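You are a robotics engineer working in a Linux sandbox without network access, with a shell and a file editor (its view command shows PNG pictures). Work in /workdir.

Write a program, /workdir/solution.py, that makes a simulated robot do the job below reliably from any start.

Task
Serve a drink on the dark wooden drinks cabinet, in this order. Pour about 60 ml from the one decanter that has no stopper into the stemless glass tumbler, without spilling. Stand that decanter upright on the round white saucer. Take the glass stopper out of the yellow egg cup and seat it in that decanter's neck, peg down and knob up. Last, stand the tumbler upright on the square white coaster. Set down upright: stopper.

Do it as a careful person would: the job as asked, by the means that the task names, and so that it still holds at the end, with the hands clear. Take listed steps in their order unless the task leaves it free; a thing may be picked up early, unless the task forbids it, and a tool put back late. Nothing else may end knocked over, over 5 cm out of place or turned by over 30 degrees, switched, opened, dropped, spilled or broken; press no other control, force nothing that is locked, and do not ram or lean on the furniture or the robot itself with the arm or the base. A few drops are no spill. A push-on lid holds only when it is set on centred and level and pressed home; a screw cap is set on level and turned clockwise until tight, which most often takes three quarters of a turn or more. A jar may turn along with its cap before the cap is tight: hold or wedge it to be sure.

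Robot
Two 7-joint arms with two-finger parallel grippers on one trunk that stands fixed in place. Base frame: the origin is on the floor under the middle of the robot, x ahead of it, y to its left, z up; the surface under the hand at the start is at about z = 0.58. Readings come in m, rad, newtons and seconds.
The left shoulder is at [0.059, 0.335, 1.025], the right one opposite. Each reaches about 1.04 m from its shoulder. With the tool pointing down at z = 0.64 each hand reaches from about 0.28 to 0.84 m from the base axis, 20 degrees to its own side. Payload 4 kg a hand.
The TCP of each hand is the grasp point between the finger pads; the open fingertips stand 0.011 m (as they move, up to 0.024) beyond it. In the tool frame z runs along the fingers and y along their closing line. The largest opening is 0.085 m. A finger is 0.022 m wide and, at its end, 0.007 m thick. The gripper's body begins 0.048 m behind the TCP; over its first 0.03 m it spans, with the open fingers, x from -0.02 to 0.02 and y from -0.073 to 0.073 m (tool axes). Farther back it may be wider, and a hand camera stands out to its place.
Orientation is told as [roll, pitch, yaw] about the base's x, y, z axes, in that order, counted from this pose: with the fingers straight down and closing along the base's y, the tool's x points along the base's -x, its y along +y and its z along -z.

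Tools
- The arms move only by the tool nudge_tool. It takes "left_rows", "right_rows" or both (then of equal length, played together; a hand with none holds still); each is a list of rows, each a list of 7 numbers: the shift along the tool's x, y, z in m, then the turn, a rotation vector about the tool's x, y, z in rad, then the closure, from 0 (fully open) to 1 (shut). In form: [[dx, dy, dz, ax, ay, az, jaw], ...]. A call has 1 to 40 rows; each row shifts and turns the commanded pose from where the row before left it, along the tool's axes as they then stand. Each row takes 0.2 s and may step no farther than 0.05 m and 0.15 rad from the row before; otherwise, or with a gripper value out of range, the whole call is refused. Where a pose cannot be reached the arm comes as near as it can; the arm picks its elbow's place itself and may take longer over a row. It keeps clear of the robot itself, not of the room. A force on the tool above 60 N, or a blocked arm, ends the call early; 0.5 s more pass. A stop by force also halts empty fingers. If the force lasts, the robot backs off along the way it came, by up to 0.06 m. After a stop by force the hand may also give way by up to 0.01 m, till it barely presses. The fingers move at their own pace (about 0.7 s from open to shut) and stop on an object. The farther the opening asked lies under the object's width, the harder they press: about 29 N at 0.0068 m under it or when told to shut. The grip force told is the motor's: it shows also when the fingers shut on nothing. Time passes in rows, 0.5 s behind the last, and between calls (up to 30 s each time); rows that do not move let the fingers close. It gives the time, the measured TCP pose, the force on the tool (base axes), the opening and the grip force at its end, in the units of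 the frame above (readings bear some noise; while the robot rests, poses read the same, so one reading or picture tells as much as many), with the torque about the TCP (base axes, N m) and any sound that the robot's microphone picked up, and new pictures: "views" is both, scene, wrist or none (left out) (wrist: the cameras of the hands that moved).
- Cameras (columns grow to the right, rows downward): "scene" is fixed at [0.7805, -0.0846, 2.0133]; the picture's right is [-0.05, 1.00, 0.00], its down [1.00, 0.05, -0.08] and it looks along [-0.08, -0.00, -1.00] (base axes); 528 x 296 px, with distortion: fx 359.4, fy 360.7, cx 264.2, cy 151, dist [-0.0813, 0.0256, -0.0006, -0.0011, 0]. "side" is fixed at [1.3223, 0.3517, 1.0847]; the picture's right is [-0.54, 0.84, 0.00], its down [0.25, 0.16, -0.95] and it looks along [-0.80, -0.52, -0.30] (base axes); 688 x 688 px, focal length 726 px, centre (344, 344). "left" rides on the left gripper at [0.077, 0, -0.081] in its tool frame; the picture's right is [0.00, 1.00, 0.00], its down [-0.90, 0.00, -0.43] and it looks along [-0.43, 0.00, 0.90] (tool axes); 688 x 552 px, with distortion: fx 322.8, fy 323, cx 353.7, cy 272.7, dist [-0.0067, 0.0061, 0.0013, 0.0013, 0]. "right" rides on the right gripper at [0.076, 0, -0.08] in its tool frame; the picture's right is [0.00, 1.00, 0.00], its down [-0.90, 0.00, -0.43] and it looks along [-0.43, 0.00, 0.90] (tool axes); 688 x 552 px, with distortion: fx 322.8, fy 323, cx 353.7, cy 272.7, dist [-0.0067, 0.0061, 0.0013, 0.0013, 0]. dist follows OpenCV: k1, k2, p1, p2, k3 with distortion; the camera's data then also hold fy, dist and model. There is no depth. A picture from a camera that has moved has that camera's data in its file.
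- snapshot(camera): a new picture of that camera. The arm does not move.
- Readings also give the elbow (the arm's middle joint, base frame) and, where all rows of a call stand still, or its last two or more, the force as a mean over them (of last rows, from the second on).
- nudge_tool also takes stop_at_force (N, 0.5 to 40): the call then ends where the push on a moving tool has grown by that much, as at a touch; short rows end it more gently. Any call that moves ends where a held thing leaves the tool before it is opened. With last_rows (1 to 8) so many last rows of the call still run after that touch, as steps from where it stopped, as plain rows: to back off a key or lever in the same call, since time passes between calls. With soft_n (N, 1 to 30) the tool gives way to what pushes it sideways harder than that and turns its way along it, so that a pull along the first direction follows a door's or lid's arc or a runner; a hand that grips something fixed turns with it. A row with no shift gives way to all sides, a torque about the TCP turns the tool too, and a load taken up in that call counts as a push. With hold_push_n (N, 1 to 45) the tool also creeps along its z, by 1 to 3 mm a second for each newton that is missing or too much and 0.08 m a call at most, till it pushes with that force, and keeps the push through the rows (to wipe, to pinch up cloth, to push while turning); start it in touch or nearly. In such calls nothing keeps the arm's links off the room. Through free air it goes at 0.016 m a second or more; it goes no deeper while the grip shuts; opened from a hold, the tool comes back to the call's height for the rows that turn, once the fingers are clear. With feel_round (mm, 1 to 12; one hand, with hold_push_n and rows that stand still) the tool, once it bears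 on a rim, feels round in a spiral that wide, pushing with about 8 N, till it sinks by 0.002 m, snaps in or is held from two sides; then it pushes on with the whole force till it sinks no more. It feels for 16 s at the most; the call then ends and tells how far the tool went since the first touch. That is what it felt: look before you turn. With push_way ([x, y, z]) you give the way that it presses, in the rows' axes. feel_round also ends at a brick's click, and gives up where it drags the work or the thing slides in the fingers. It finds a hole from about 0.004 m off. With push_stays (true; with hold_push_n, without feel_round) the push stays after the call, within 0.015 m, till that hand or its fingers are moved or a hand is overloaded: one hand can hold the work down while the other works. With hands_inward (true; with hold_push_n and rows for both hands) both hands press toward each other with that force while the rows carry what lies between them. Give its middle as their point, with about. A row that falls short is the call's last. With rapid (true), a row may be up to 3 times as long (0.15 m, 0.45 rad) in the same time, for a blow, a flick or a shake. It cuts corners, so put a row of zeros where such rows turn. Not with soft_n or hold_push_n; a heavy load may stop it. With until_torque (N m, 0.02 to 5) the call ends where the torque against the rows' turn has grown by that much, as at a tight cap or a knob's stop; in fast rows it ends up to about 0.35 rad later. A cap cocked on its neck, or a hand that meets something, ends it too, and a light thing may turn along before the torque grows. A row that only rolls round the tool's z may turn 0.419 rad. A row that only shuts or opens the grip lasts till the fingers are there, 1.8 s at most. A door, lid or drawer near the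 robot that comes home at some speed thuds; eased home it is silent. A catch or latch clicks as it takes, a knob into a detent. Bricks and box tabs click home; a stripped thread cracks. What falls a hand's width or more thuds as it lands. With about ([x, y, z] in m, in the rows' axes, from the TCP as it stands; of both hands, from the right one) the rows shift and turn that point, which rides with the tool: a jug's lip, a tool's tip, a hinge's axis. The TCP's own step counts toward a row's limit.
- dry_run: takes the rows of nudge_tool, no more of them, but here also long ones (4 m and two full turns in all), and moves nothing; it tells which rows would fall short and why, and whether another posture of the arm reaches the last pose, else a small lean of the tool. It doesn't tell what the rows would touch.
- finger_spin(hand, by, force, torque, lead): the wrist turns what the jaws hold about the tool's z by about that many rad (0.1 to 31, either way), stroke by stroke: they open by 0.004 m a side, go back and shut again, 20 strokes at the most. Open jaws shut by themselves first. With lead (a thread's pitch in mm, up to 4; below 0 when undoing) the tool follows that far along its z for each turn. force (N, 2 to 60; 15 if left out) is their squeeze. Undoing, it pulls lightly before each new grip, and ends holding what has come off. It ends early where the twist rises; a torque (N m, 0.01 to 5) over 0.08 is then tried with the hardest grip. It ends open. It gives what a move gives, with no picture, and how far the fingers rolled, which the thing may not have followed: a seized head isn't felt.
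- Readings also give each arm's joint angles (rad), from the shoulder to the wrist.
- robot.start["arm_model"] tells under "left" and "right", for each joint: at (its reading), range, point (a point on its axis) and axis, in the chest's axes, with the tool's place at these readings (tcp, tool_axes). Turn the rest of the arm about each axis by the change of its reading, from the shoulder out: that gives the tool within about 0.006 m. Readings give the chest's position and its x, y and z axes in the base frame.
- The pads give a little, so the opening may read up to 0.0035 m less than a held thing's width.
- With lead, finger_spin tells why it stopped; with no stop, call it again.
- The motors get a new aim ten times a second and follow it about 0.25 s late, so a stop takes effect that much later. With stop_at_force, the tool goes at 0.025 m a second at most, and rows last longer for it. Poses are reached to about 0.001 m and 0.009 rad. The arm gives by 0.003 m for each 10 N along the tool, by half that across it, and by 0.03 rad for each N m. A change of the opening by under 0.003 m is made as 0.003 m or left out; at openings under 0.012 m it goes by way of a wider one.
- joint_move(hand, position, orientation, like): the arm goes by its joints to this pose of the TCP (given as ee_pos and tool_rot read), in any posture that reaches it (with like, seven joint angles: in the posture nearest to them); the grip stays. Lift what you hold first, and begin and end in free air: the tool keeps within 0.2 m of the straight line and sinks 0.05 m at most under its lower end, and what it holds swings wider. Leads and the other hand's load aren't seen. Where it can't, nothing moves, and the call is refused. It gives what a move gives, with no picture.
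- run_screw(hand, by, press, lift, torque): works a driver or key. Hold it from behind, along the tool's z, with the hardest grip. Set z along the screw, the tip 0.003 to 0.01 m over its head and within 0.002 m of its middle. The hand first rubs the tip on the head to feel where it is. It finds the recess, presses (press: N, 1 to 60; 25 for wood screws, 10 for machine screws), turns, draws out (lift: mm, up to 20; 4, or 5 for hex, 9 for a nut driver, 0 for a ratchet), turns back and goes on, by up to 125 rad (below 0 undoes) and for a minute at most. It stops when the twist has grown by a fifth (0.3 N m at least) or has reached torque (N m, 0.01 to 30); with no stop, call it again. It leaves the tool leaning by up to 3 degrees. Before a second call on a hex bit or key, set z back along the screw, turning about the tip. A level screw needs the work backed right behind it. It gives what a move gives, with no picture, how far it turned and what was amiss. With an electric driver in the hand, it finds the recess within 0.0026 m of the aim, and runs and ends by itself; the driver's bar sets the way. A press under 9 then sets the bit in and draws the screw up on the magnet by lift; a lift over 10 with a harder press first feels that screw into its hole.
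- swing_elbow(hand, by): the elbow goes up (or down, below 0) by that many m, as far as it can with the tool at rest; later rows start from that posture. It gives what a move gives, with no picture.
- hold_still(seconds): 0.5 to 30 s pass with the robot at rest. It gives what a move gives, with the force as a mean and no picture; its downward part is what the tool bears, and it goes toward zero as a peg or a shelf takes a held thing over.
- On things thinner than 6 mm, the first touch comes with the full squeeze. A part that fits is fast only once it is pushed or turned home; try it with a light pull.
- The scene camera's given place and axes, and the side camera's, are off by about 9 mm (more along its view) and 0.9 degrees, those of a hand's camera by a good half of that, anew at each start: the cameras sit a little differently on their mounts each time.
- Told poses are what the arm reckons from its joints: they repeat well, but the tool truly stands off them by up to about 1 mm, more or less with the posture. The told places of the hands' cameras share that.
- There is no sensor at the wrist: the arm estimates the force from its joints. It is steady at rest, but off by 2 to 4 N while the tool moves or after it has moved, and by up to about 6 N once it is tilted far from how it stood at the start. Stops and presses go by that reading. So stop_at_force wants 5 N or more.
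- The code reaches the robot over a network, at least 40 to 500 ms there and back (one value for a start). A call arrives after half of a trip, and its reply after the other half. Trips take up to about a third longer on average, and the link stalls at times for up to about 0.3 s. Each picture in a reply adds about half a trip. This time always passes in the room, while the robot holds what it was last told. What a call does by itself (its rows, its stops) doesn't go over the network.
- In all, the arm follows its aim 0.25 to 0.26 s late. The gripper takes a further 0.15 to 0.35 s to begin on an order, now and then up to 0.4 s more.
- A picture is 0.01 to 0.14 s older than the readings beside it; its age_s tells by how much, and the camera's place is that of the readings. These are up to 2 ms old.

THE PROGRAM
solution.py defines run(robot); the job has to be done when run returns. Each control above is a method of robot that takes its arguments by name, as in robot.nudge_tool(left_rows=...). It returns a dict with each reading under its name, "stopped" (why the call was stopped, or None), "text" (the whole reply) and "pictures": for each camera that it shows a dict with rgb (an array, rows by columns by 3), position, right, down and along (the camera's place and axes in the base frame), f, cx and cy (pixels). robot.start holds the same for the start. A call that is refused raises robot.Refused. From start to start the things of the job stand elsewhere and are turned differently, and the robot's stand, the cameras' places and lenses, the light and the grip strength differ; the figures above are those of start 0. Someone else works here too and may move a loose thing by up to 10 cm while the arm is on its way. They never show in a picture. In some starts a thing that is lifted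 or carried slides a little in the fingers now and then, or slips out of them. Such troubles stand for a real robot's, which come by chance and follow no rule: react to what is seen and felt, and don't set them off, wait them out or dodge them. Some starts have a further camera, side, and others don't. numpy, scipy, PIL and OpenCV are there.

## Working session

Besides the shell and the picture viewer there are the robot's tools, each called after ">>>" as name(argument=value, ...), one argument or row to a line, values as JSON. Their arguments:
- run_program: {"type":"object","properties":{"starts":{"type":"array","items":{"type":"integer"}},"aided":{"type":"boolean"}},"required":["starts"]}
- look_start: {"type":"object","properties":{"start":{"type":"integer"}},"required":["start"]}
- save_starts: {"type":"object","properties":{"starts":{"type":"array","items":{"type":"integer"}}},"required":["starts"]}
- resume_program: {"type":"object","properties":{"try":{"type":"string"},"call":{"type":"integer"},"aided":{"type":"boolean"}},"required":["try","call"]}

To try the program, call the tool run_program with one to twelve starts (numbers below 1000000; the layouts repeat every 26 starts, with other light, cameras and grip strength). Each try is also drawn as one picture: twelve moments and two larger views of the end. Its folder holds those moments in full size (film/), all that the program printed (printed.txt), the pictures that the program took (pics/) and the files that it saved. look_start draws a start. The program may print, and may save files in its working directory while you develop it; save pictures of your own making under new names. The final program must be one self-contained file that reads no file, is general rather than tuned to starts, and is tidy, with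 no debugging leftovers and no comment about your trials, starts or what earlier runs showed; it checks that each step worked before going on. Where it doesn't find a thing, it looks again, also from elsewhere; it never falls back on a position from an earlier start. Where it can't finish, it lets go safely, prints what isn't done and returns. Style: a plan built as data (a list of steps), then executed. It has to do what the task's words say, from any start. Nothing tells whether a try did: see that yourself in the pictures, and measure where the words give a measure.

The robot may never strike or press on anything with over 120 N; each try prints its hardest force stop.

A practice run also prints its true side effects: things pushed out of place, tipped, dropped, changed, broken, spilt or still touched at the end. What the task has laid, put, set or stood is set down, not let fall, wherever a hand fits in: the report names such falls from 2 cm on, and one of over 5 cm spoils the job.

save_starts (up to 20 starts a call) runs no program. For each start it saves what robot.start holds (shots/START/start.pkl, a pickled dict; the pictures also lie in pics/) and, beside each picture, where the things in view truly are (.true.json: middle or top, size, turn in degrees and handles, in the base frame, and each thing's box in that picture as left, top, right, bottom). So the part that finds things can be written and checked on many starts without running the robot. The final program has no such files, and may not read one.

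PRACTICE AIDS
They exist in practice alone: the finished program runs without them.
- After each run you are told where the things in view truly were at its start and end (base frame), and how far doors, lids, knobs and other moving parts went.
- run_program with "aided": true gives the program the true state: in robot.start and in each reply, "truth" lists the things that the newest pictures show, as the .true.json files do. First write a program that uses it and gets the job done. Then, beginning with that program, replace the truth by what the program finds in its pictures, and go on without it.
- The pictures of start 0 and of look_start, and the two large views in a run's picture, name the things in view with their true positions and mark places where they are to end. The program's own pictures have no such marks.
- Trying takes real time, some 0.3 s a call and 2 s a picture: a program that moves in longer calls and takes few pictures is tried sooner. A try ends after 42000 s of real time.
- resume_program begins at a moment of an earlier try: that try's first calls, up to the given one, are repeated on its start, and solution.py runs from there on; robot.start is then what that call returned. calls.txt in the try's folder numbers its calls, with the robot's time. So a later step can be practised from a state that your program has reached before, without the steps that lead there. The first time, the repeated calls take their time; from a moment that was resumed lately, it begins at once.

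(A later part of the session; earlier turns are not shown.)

View /workdir/runs/022_start70/film.png

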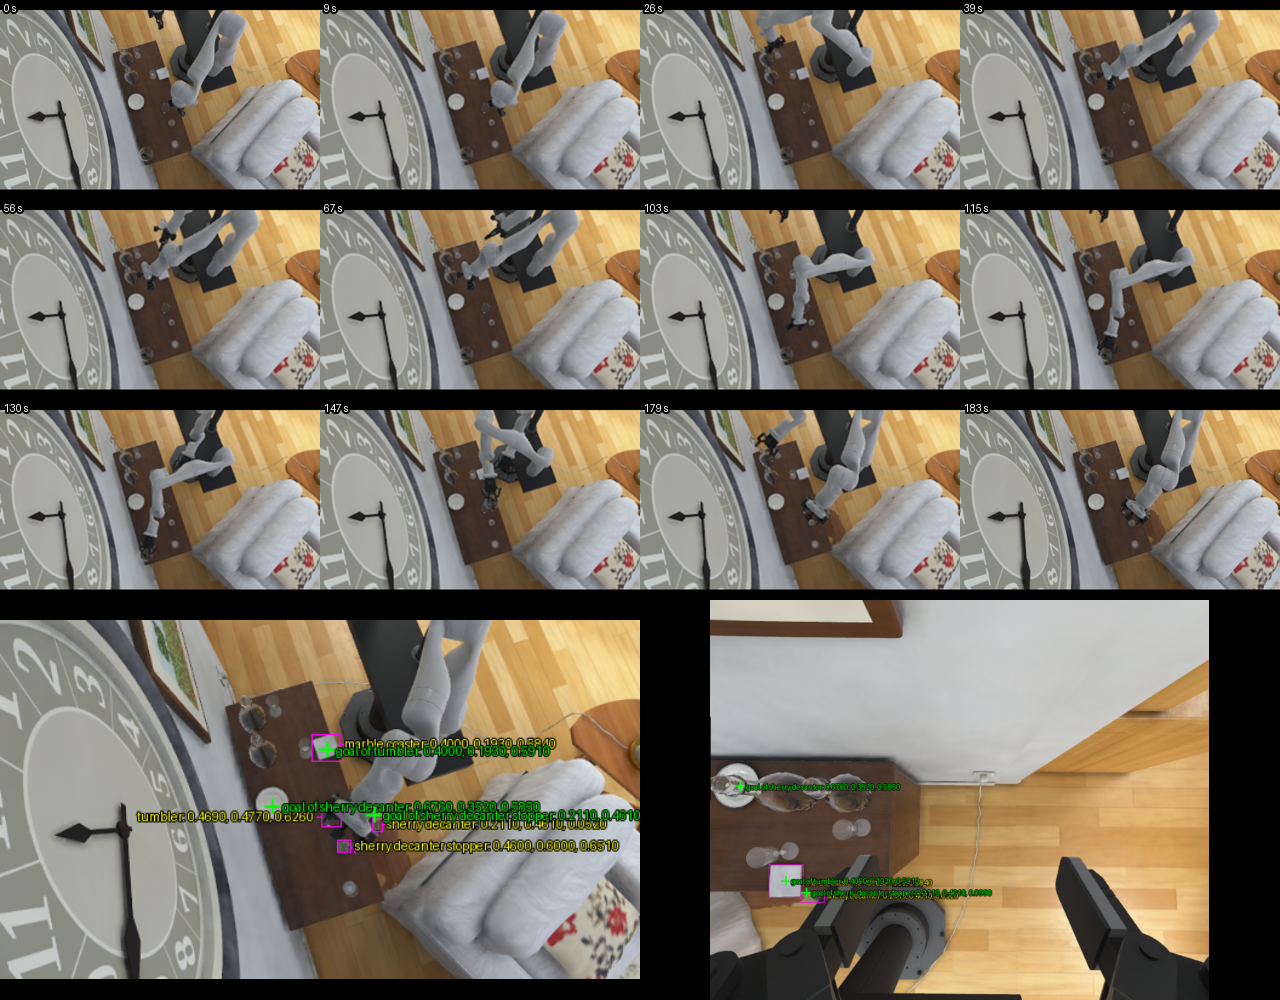

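```bash
cd /workdir && wc -l src/*.py && cat src/a_head.py src/h_job.py
```

```text
  106 src/a_head.py
  201 src/b_view.py
  133 src/c_things.py
  114 src/d_arm.py
  299 src/e_plan.py
   84 src/f_hands.py
  264 src/g_eyes.py
  630 src/h_job.py
 1831 total
"""Serve a drink on the drinks cabinet.

The program finds the cabinet in the scene picture, surveys its top with the hand cameras and
finds each thing by the outline that its shape must have there. Every motion is tried out on a
model of the arms (reach, joint ranges, shoulder torque, clearance) before it is made. One hand
pours while the other one watches the level in the tumbler. The job itself is the list PLAN.

Lengths are in metres, in the base frame. Headings, dips, tilts and swivels are in degrees.
"""
import warnings
from collections import namedtuple
from contextlib import suppress
from copy import copy
from dataclasses import dataclass, replace
from functools import partial
from itertools import product

import cv2
import numpy as np
from scipy.optimize import least_squares
from scipy.sparse.csgraph import dijkstra
from scipy.spatial.transform import Rotation

HANDS = ("left", "right")
UP = np.array([0.0, 0.0, 1.0])
TOP = 0.58                          # height of the cabinet's top
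CABINET = np.array([0.20, 0.48])    # half its depth and half its length
OPENING = 0.085                     # of a gripper


class Trouble(Exception):
    """A step cannot go on as planned."""


class Refusal(Trouble):
    """The robot would not make a call."""


# ------------------------------------------------------------------------------------ geometry

TOOL_DOWN = np.diag([-1.0, 1.0, -1.0])


def unit(v):
    return v / np.linalg.norm(v, axis=-1, keepdims=True)


def dot(a, b):
    return np.sum(a * b, axis=-1)


def apart(a, b):
    """Distance between two places, seen from above."""
    return float(np.hypot(a[0] - b[0], a[1] - b[1]))


def at_height(place, z):
    return np.array([place[0], place[1], z])


def level(heading):
    return np.array([np.cos(np.radians(heading)), np.sin(np.radians(heading)), 0.0])


def bearing(v):
    return float(np.degrees(np.arctan2(v[1], v[0])))


def turn(vector):
    return cv2.Rodrigues(np.asarray(vector, float))[0]


def turn_between(a, b):
    """Rotation vector, in the axes of a, that takes a to b."""
    return Rotation.from_matrix(np.swapaxes(a, -1, -2) @ b).as_rotvec()


def swing_onto(a, b):
    """The least turn that takes the direction a onto b."""
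    normal = np.cross(a, b)
    sine = np.linalg.norm(normal, axis=-1, keepdims=True)
    return Rotation.from_rotvec(normal / (sine + 1e-12) * np.arctan2(sine, dot(a, b)[..., None])).as_matrix()


def facing(heading, dip):
    """Tool axes with the fingers along the heading, dipped, closing level, the camera on top."""
    h, d = np.radians(heading), np.radians(dip)
    ch, sh, cd, sd = np.cos(h), np.sin(h), np.cos(d), np.sin(d)
    return np.array([[ch * sd, sh, ch * cd], [sh * sd, -ch, sh * cd], [cd, 0.0, -sd]])


def axes_of(angles):
    return Rotation.from_euler("xyz", angles).as_matrix() @ TOOL_DOWN


def angles_of(axes):
    with warnings.catch_warnings():
        warnings.simplefilter("ignore")
        return Rotation.from_matrix(axes @ TOOL_DOWN).as_euler("xyz")


def ring(radius, z, count):
    a = np.linspace(0, 2 * np.pi, count, endpoint=False)
    return np.column_stack([radius * np.cos(a), radius * np.sin(a), np.full(count, z)])




# ------------------------------------------------------------------------------------ the job

NOBODY = (np.array([[-5.0, 0.0, 0.0]]), np.zeros(1))        # balls of an arm that is out of the way
DETOUR = 3.5                                                # price of setting a thing down on the way
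ATTEMPTS = 8                                                # at each step
STRAY = 0.11                                                # how far somebody else may move a thing
# Views of each hand over the cabinet: how far to its own side it looks, the camera's dips and its rolls.
SURVEY = ((0.32, (40, 50, 60), (0,)), (0.12, (55, 65), (180, 90, -90)), (-0.1, (35, 45, 55), (0, 180)), (0.24, (60, 70), (90, -90)))
# Where a peg is tried, one place after the other, about the place where its hole was seen.
PROBES = np.vstack([np.zeros(3), ring(0.002, 0, 6), ring(0.0038, 0, 12)])
SHORTFALL = 6                                               # ml that are not worth topping up
SWELL = 4                                                   # ml by which the level seems higher under the stream
FIRST_TILT, LAST_TILT = 78, POUR_PATH[-1][0]                # between these the drink begins to run


@dataclass
class Hold:
    hand: str
    thing: Thing
    foot: np.ndarray                # in the tool frame
    up: np.ndarray
    width: float
    bearer: Thing                   # what it was taken from
    lifted: bool = False


class Option(namedtuple("Option", "hand ways bearer")):
    """The ways in which one hand can move a thing onto a bearer (None for the cabinet)."""

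    @property
    def cost(self):
        return self.ways.cost.min(initial=np.inf)

    def best(self):
        if not len(self.ways):
            raise Trouble("there is no way to move it from where it is")
        return self.ways.best(1)


def cheapest(options):
    return min(options, key=lambda option: option.cost)


def other(hand):
    return HANDS[hand == "left"]


def joined(*balls):
    return tuple(np.concatenate(part) for part in zip(*balls))


def keep_out(place, radius, height):
    """A stand-in for whatever may stand about a place."""
    return Thing(Shape("unknown", (), ((radius, height),), None, 0), place)


class Job:
    def __init__(self, robot):
        self.hands = Hands(robot)
        self.eyes = Eyes(self.hands)
        self.chance = np.random.default_rng(0)
        self.room, self.things = None, []
        self.hold, self.lost, self.setbacks = None, None, 0
        self.refused = {hand: np.zeros((0, 7)) for hand in HANDS}       # postures that the robot found no way to
        self.trails = {hand: np.zeros((0, 7)) for hand in HANDS}        # postures that each arm last came by
        self.tilt, self.poured = 0.0, 0.0

    # ---- what is known

    def thing(self, name):
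        return next(t for t in self.things if t.name == name)

    def standing(self, things=None):
        return [t for t in things or self.things if not (self.hold and t is self.hold.thing)]

    def bearers(self, thing):
        """The things that are made to bear this one."""
        return [t for t in self.standing() if t.name in SEATS and SEATS[t.name].rider == thing.name]

    def bearer_of(self, thing):
        """The thing that this one stands on, or None for the cabinet."""
        return next((t for t in self.bearers(thing) if np.linalg.norm(t.seat - thing.foot) < 0.035), None)

    def planner(self, hand, others=NOBODY, things=None):
        """A planner for a hand as if it were empty. Plans that are yet to be begun keep something in reserve."""
        return Planner(self.hands.arms[hand], self.room, self.standing(things), others,
                       1.04 if self.hold or self.setbacks > 1 else 0.94, self.hands.width(hand))

    def loaded(self, hand):
        """A planner for a hand as it is."""
        planner = self.planner(hand)
        return planner.holding(self.hold.thing) if self.hold and self.hold.hand == hand else planner

    def present(self, hand):
        """The one way that consists of staying as the arm is."""
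        q, (position, axes) = self.hands.joints(hand), self.hands.pose(hand)
        held = (self.hold.foot, self.hold.up) if self.hold and self.hold.hand == hand else (UP, UP)
        arrays = [np.array([a]) for a in (q, position, axes, *held, 0.0, 0.0)]
        return Ways(*arrays, legs=(Leg("now", arrays[1], arrays[2], arrays[0]),))

    def body(self, hand):
        now = self.present(hand)
        return self.loaded(hand).body(now.q, now)

    def shaken(self, hand, ways):
        """The ways with their costs blurred, more after each setback, so that a new attempt goes differently."""
        refusals = (spans(ways.legs[0].q * LEVERS, self.refused[hand] * LEVERS) < 0.35).sum(axis=1)
        return replace(ways, cost=ways.cost + 2 * refusals + self.chance.uniform(0, 0.5 * self.setbacks, len(ways)))

    def free_spots(self, thing, count):
        """Open places on the cabinet that both arms get to best, and a price for each."""
        radius = thing.shape.bulk[0][0]
        spots = self.room.spots(0.03, radius + 0.025)
        gap = self.room.distance(spots + 0.004 * UP, [t for t in self.standing() if t is not thing], cabinet=False) - radius
        reach = np.sort([np.linalg.norm((spots - arm.shoulder)[:, :2], axis=1) for arm in self.hands.arms.values()], axis=0)
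        prices = 10 * np.maximum(reach[1] - 0.78, 0) + 8 * np.abs(reach[0] - 0.68) + 25 * np.maximum(0.06 - gap, 0)
        prices += self.chance.uniform(0, 0.2 + 0.3 * self.setbacks, len(spots))
        chosen = []
        for i in np.argsort(prices):
            if gap[i] > 0.02 and len(chosen) < count and all(apart(spots[i], spots[j]) > 0.055 for j in chosen):
                chosen.append(i)
        return spots[chosen].reshape(-1, 3), prices[chosen] - min(prices[chosen], default=0)

    # ---- moving an empty hand

    def travel(self, hand, ways, insist=True):
        """Take an empty hand to the first leg of the best of these ways that it can get to; returns that way.

        If it insists, the other hand has to make way where that is in the way and empty.
        """
        planner = self.planner(hand, self.body(other(hand)))
        free = ways[planner.strain(ways.legs[0].q)[:, 0] <= 1.05]
        for _ in range(4 if len(free) else 0):
            route, way = planner.transit(self.hands.joints(hand), self.shaken(hand, free).best(24), self.trails[hand], self.chance)
            if way is None:
                break
            try:
                self.hands.swing(hand, route)
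                self.trails[hand] = np.vstack([self.trails[hand], route[:-1]])[-12:]
                return way
            except Refusal:
                self.refused[hand] = np.vstack([self.refused[hand], route[-1]])
        if self.hold or not insist:
            raise Trouble(f"there is no free path for the {hand} hand")
        self.park(other(hand), insist=False)
        return self.travel(hand, ways, insist=False)

    def park(self, hand, clear_of=NOBODY, insist=True):
        """Raise an empty hand near its own shoulder."""
        planner = self.planner(hand, joined(self.body(other(hand)), clear_of))
        side = 1 if hand == "left" else -1
        places = list(product((-30, 0, 30, 60), (0.4, 0.5), (0.0, 0.15)))
        position = np.array([planner.arm.shoulder + far * level(side * a) + z * UP for a, far, z in places])
        axes = np.array([facing(side * a, 60) for a, _, _ in places])
        self.travel(hand, planner.postures("park", position, axes, (-30, 0, 30)), insist)

    def watch(self, hand, target, subjects, clear_of=NOBODY, unlike=(), **sights):
        """Put an empty hand where it sees a place, crosswise to other eyes and clear of the other arm. Tells if it could."""
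        views = self.planner(hand, joined(self.body(other(hand)), clear_of)).views(target, subjects, **sights)
        if not len(views):
            self.park(hand, clear_of)
            return False
        sight = unit((camera_place(views.position, views.axes) - target) * [1, 1, 0])
        views.cost = views.cost + sum(1.5 * (sight @ unit((eye - target) * [1, 1, 0])) ** 2 for eye in unlike)
        self.travel(hand, views)
        return True

    # ---- looking

    def look(self, *cameras):
        self.hands.wait(0.5)
        return [self.eyes.look(camera) for camera in cameras]

    def survey(self):
        """Find the cabinet, then look along it with both hands and find what stands on it."""
        views = self.look("scene", *HANDS * (self.setbacks > 0))
        self.room = self.eyes.find_cabinet(views)
        self.things = [keep_out(self.room.place(0, v), 0.2, 0.26) for v in np.arange(-0.4, 0.41, 0.1)]
        for hand, side in zip(HANDS, (1, -1)):
            self.park(other(hand))
            for along, dips, rolls in SURVEY:
                u, v = (-0.08, side * along) + self.chance.uniform(-0.06, 0.06, 2) * (self.setbacks > 0)
                if self.watch(hand, self.room.place(u, v), self.things, dips=dips, distances=(0.48, 0.56), rolls=rolls):
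                    views += self.look(hand)
        self.things = self.eyes.find_all(views)
        self.room = self.eyes.room

    def look_round(self, hands, views, target, subjects, **sights):
        """These views and more of a place, each from a new side, by these hands in turn."""
        for hand in hands:
            if self.watch(hand, target, subjects, unlike=[view.eye for view in views], **sights):
                views = views + self.look(hand)
        return views

    def cleared(self, thing, views):
        """The views without what other things hide of this one."""
        hiders = [t.foot + part for t in self.standing() if t not in (thing, *self.bearers(thing)) for part in t.slices()]
        if self.hold:
            position, axes = self.hands.pose(self.hold.hand)
            lean = swing_onto(UP, axes @ self.hold.up)
            hiders += [position + axes @ self.hold.foot + part @ lean.T for part in self.hold.thing.slices()]
        return [view.hidden_by([*view.hiders, *hiders]) for view in views]

    def locate(self, thing, views, reach):
        """The best match of a thing, on one of its bearers or on the cabinet within reach of its last place."""
        beside = [t for t in self.standing() if t is not thing and t.foot[2] < TOP + 0.003]
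        found = [self.eyes.place(thing.shape, views, bearer.seat, 0.018) for bearer in self.bearers(thing)]
        found.append(self.eyes.place(thing.shape, views, at_height(thing.foot, TOP), reach, beside))
        return max(found, key=lambda match_and_foot: match_and_foot[0])

    def refined(self, thing, views, foot):
        """A decanter counts as standing right under its lip, since it may lean in a saucer."""
        if thing.shape is not DECANTER:
            return foot
        return self.eyes.under_neck(views, foot, 0.021 if foot[2] > TOP + 0.003 else 0.006)

    def confirm(self, thing, views):
        """Make sure that the views show a thing in its place rather than elsewhere; returns where they show its foot."""
        views, clear = self.cleared(thing, views), thing.shape.clear
        seen = match(thing.shape.outline, thing.foot[None], UP, views)[1][0]
        fit, foot = self.eyes.place(thing.shape, views, thing.foot, 0.012)
        rival, elsewhere = self.locate(thing, views, STRAY)
        moved = rival > max(fit + 0.02 * (1 + self.setbacks), 0.7 * clear) and apart(elsewhere, thing.foot) > 0.022
        if moved or fit < 0.6 * clear * seen / (seen + 0.3):
            self.lost = thing
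            raise Trouble(f"the {thing.name} is not to be seen in its place")
< truncated lines 345-450 >
...  hold = self.hold
        for leg in way.legs:
            position, axes = self.hands.pose(hold.hand)
            off = np.linalg.norm(leg.position[0] - position) + 0.2 * np.linalg.norm(turn_between(axes, leg.axes[0]))
            if leg.name in names and off > 0.003:
                self.hands.glide(hold.hand, leg.position[0], leg.axes[0], speed=0.025 if leg.name == "draw" else 0.07)
                self.check_hold()
                hold.lifted = hold.lifted or leg.name != "draw"

    def over(self, place):
        """The tool's pose at which the held thing is upright with its foot at a place."""
        axes = righted(self.hands.pose(self.hold.hand)[1], self.hold.up)
        return place - axes @ self.hold.foot, axes

    def hover(self, place, height, speed=0.05):
        self.hands.glide(self.hold.hand, *self.over(place + height * UP), speed=speed)
        self.check_hold()

    def lower(self, place, force):
        """Lower the held thing toward a place until it is borne, and tell how far above that place this is."""
        hand, (position, axes) = self.hold.hand, self.over(place)
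        heights = [np.inf]
        while len(heights) < 5 and self.hands.touch(hand, position - 0.012 * UP, axes, force, speed=0.008):
            heights.append(self.hands.pose(hand)[0][2] - position[2])
            if heights[-1] < 0.006 or heights[-2] - heights[-1] < 0.002:
                break
        self.check_hold()
        return self.hands.pose(hand)[0][2] - position[2]

    def land(self, place, bearer):
        """Bring the held thing to rest on a place just below it. A peg is tried, lightly, until it finds its hole."""
        pegged, clear = bearer is not None and bearer.shape is DECANTER, 0.03
        for spot in place + (PROBES if pegged else PROBES[:1]):
            self.hover(spot, clear, speed=0.02)
            height = self.lower(spot, force=3 if pegged else 6)
            if -0.009 < height < (0.006 if pegged else 0.02):
                return spot
            clear = max(height, 0) + 0.006
            self.hover(spot, clear, speed=0.02)
            if not 0 < height < PEG - 0.005:
                break
        self.hover(place, 0.05)
        self.lost = bearer
        raise Trouble(f"the {self.hold.thing.name} did not come to rest where it should")

    def put(self, way, bearer):
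        """Set the held thing down as a way has it, on a bearer or on the cabinet."""
        hand, thing = self.hold.hand, self.hold.thing
        planner, down = self.loaded(hand), way.leg("down")
        place = down.position[0] + down.axes[0] @ way.foot[0]
        watch = partial(self.watch, other(hand), place + (0.02 + 0.3 * thing.height) * UP, (bearer,),
                        unlike=[camera_place(down.position[0], down.axes[0])],
                        hiders=self.planner(hand).swept(way, "above", "down"), **CLOSE_LOOK if thing.shape is STOPPER else {})
        centred, earlier = bearer is not None and bearer.shape is SAUCER, []
        if centred and self.watch(other(hand), place, (bearer, thing), unlike=[place + down.axes[0][:, 1]],
                                  hiders=self.planner(hand).swept(way, "now"), dips=(40, 52, 64)):
            earlier = self.look(other(hand))
        watched = watch(clear_of=planner.swept(way, *(leg.name for leg in way.legs)))
        self.carry(way, "draw", "lift", "carry", "above")
        watched = watched or watch(clear_of=planner.swept(way, "above", "down", "away"))
        cameras = HANDS if watched else (hand, "scene")
        for _ in range(2):
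            self.hover(place, CARRY_HEIGHTS[0])
            views = self.look(*cameras)
            self.eyes.see_in_hand(self.hold, views)
            if bearer and thing.shape is STOPPER:
                self.confirm(bearer, views)
            elif bearer:
                place = place + self.correct(bearer, earlier + views)
        thing.foot = self.land(place, bearer)
        self.let_go()
        views = self.look(*cameras)
        if centred:
            thing.foot = self.confirm(thing, views)
            views = self.look_round((other(hand), hand), views, thing.seat, (thing, bearer), **CLOSE_LOOK)
        thing.foot = self.confirm(thing, views)

    def move(self, thing, choose):
        """Take a thing, unless it is in hand, and set it down; choose gives the option to go by."""
        if not self.hold:
            option = choose()
            self.take(option.hand, thing, option.best())
        option = choose()
        if not len(option.ways) and not self.hold.lifted:
            self.let_go()
        self.put(option.best(), option.bearer)

    def aside(self, thing):
        """The best option to get a held thing out of the hand."""
        if thing.shape is STOPPER:
            return self.delivery(thing, self.things, self.thing("egg cup"))
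        return self.delivery(thing, self.things, None, *self.free_spots(thing, 6))

    def free_hands(self):
        if self.hold and self.hold.lifted:
            self.move(self.hold.thing, partial(self.aside, self.hold.thing))
        elif self.hold:
            self.let_go()

    def toward(self, thing, bearer):
        """The best option to bring a thing onto a bearer, or else to where it can be taken anew for that."""
        direct = self.delivery(thing, self.things, bearer)
        if thing.shape is STOPPER:
            return direct if len(direct.ways) or not self.hold else self.aside(thing)
        if direct.cost < DETOUR + 1.5:
            return direct
        spots, prices = self.free_spots(thing, 5)
        prices = prices + DETOUR + [self.delivery(*self.imagined(thing, spot), bearer).cost for spot in spots]
        return cheapest([direct, self.delivery(thing, self.things, None, spots, prices)])

    def stand(self, thing, on):
        """Stand a thing on another one, and do it again while it is seen to be off the middle."""
        thing, bearer = self.thing(thing), self.thing(on)
        if self.hold and self.hold.thing is not thing:
            self.free_hands()
        for moves in range(5):
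            slack = min(0.008 + 0.002 * (moves + self.setbacks), 0.02)
            if not self.hold and self.bearer_of(thing) is bearer and apart(thing.foot, bearer.foot) < slack:
                return
            self.move(thing, partial(self.toward, thing, bearer))
        raise Trouble(f"the {thing.name} does not stand on the {bearer.name}")

    # ---- pouring

    @staticmethod
    def gauging(planner, way, tumbler):
        """What the other hand has to keep clear of while this way of pouring is gone, and how it sees the level."""
        return planner.swept(way, "over", "tilt", "pour"), dict(
            target=tumbler.foot + 0.03 * UP, subjects=(tumbler,), hiders=planner.swept(way, "pour"), **LEVEL_LOOK)

    def pouring(self, tumbler, things):
        """The best option to pour into a tumbler, with the other hand watching, and to set the decanter down."""
        decanter, saucer, options = self.thing("decanter"), self.thing("saucer"), []
        for hand, planner, ways in self.fetching(decanter, things):
            ways = planner.pour(ways.best(80), tumbler)
            prices, untried = np.full(len(ways), np.inf), np.ones(len(ways), bool)
            for _ in range(8):
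                if not untried.any() or ways.cost[untried].min() > (ways.cost + prices).min():
                    break
                first = np.flatnonzero(untried)[np.argmin(ways.cost[untried])]
                clear_of, sights = self.gauging(planner, ways[[first]], tumbler)
                alike = (ways.choice == ways.choice[first]).all(axis=1)
                prices[alike] = self.planner(other(hand), clear_of, things).views(**sights).cost.min(initial=np.inf)
                untried &= ~alike
            ways = replace(ways, cost=ways.cost + prices)[np.isfinite(prices)].best(60)
            spots, prices = self.free_spots(decanter, 4)
            options += [Option(hand, planner.set_down(ways, np.array([saucer.seat]), saucer), saucer),
                        Option(hand, planner.set_down(ways.best(20), spots, None, prices + DETOUR + 0.5), None)]
        return cheapest(options)

    def make_room(self, cost):
        """Move the tumbler to where the pouring costs much less than this, if there is such a place. Tells if it did."""
        tumbler = self.thing("tumbler")
        spots, prices = self.free_spots(tumbler, 6)
        prices = prices + DETOUR + [self.pouring(*self.imagined(tumbler, spot)).cost for spot in spots]
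        choose = partial(self.delivery, tumbler, self.things, None, spots, prices)
        if choose().cost >= cost:
            return False
        self.move(tumbler, choose)
        return True

    def ready_to_pour(self, decanter, tumbler):
        """Get the decanter into a hand that can pour from it; returns the way to go on."""
        if self.hold and self.hold.thing is not decanter:
            self.free_hands()
        option = self.pouring(tumbler, self.things)
        if not self.hold and option.cost > DETOUR + 4 + self.setbacks and self.make_room(option.cost):
            option = self.pouring(tumbler, self.things)
        if not self.hold and len(option.ways):
            self.take(option.hand, decanter, option.ways.best(1))
            option = self.pouring(tumbler, self.things)
        if not len(option.ways):
            self.move(decanter, partial(self.aside, decanter))
            raise Trouble("there was no way to pour from where the things stood")
        return option.ways.best(1)

    def pour(self, ml):
        """Pour from the open decanter into the tumbler."""
        if self.poured > ml - SHORTFALL:
            return
        tumbler = self.thing("tumbler")
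        way = self.ready_to_pour(self.thing("decanter"), tumbler)
        hand, watcher, planner = self.hold.hand, other(self.hold.hand), self.loaded(self.hold.hand)
        legs = ("now", "draw", "lift", "rise", "over")
        if self.watch(watcher, tumbler.foot + 0.05 * UP, (tumbler,), planner.swept(way, *legs),
                      hiders=self.body(hand), dips=(40, 52, 64)):
            self.correct(tumbler, self.look(watcher))
        self.carry(way, *legs)
        clear_of, sights = self.gauging(planner, way, tumbler)
        if not self.watch(watcher, clear_of=clear_of, **sights):
            raise Trouble("the free hand cannot watch the tumbler")
        upright, tilted = way.leg("over").axes[0], way.leg("pour").axes[0]
        side = -np.sign(np.cross(upright @ way.up[0], tilted @ way.up[0]) @ upright[:, 2])
        tip = partial(self.tip, partial(pouring_pose, upright, self.hold.foot, self.hold.up, tumbler.foot + tumbler.height * UP, side))
        try:
            for tilt, speed in ((0, 12), (55, 12), (FIRST_TILT, 8)):
                tip(tilt, speed)
                views = self.look(watcher)
                self.confirm(tumbler, views)
            self.meter(tip, Gauge(tumbler, views[0], self.poured), watcher, ml)
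        finally:
            if self.hold:
                tip(min(self.tilt, 55), 12)
                tip(0, 12)

    def tip(self, pose_at, tilt, speed):
        """Tip the decanter over the tumbler to a tilt, at so many degrees a second."""
        count = min(40, 1 + int(abs(tilt - self.tilt) / (speed * ROW_TIME)))
        shares = (1 - np.cos(np.linspace(0, np.pi, count + 1)[1:])) / 2
        stopped = self.hands.trace(self.hold.hand, [pose_at(t) for t in self.tilt + shares * (tilt - self.tilt)])
        self.tilt = tilt
        self.check_hold()
        if stopped:
            raise Trouble(f"the pouring hand was stopped: {stopped}")

    def meter(self, tip, gauge, watcher, ml):
        """Tip on for a thin stream until the level is about to reach the mark; let it settle, and top it up if need be."""
        while True:
            flow = 0.0
            while self.poured + 1.5 * flow < ml + SWELL:
                if self.tilt >= LAST_TILT:
                    raise Trouble("too little drink is seen to come")
                wanted, before, since = np.clip((ml - self.poured) / 7, 1.5, 4.5), self.poured, self.hands.time
                step = np.clip(0.1 * flow + 0.2 * (wanted - flow), -0.6, 0.9)
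                tip(self.tilt + step, abs(step) / (3.5 * ROW_TIME) + 0.01)
                self.poured = self.read(gauge, watcher)
                flow += 0.5 * ((self.poured - before) / (self.hands.time - since) - flow)
            running = self.tilt
            tip(running - 7, 15)
            self.hands.wait(3.5)
            self.poured = float(np.median([self.read(gauge, watcher) for _ in range(3)]))
            if self.poured > ml - SHORTFALL:
                return
            tip(running - 1, 4)

    def read(self, gauge, watcher):
        view = self.eyes.look(watcher)
        if not gauge.in_place(view):
            self.lost = self.thing("tumbler")
            raise Trouble("the tumbler has gone from under the lip")
        return gauge.read(view)

    # ---- the course of the job

    def finish(self):
        """Take the hands away."""
        for hand in HANDS:
            self.park(hand)

    def accomplish(self, step):
        """Do a step, anew after each setback. Tells if it was done."""
        for self.setbacks in range(ATTEMPTS):
            try:
                self.check_hold()
                if self.lost:
                    self.seek(self.lost)
                step.action(self, **step.arguments)
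                return True
            except Trouble as trouble:
                print(f"{step.text}: {trouble}")
        return False

    def stand_down(self):
        """Lower what is held straight down until something bears it, and let go."""
        if self.hold:
            position, axes = self.hands.pose(self.hold.hand)
            self.lower(at_height(position + axes @ self.hold.foot, TOP), force=6)
            self.let_go()

    def give_up(self):
        """Leave everything as safely as may be."""
        for measure in (self.free_hands, self.stand_down, self.finish) if self.room else ():
            try:
                measure()
            except Trouble as trouble:
                print(trouble)


Step = namedtuple("Step", "text action arguments")
PLAN = [
    Step("find the things on the cabinet", Job.survey, {}),
    Step("pour about 60 ml into the tumbler", Job.pour, dict(ml=60)),
    Step("stand the decanter on the saucer", Job.stand, dict(thing="decanter", on="saucer")),
    Step("seat the stopper in the decanter", Job.stand, dict(thing="stopper", on="decanter")),
    Step("stand the tumbler on the coaster", Job.stand, dict(thing="tumbler", on="coaster")),
    Step("take the hands clear", Job.finish, {}),
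]


def run(robot):
    job = Job(robot)
    for number, step in enumerate(PLAN):
        if not job.accomplish(step):
            job.give_up()
            print("not done:", "; ".join(step.text for step in PLAN[number:]))
            return
    print(f"done, with about {job.poured:.0f} ml in the tumbler")
```

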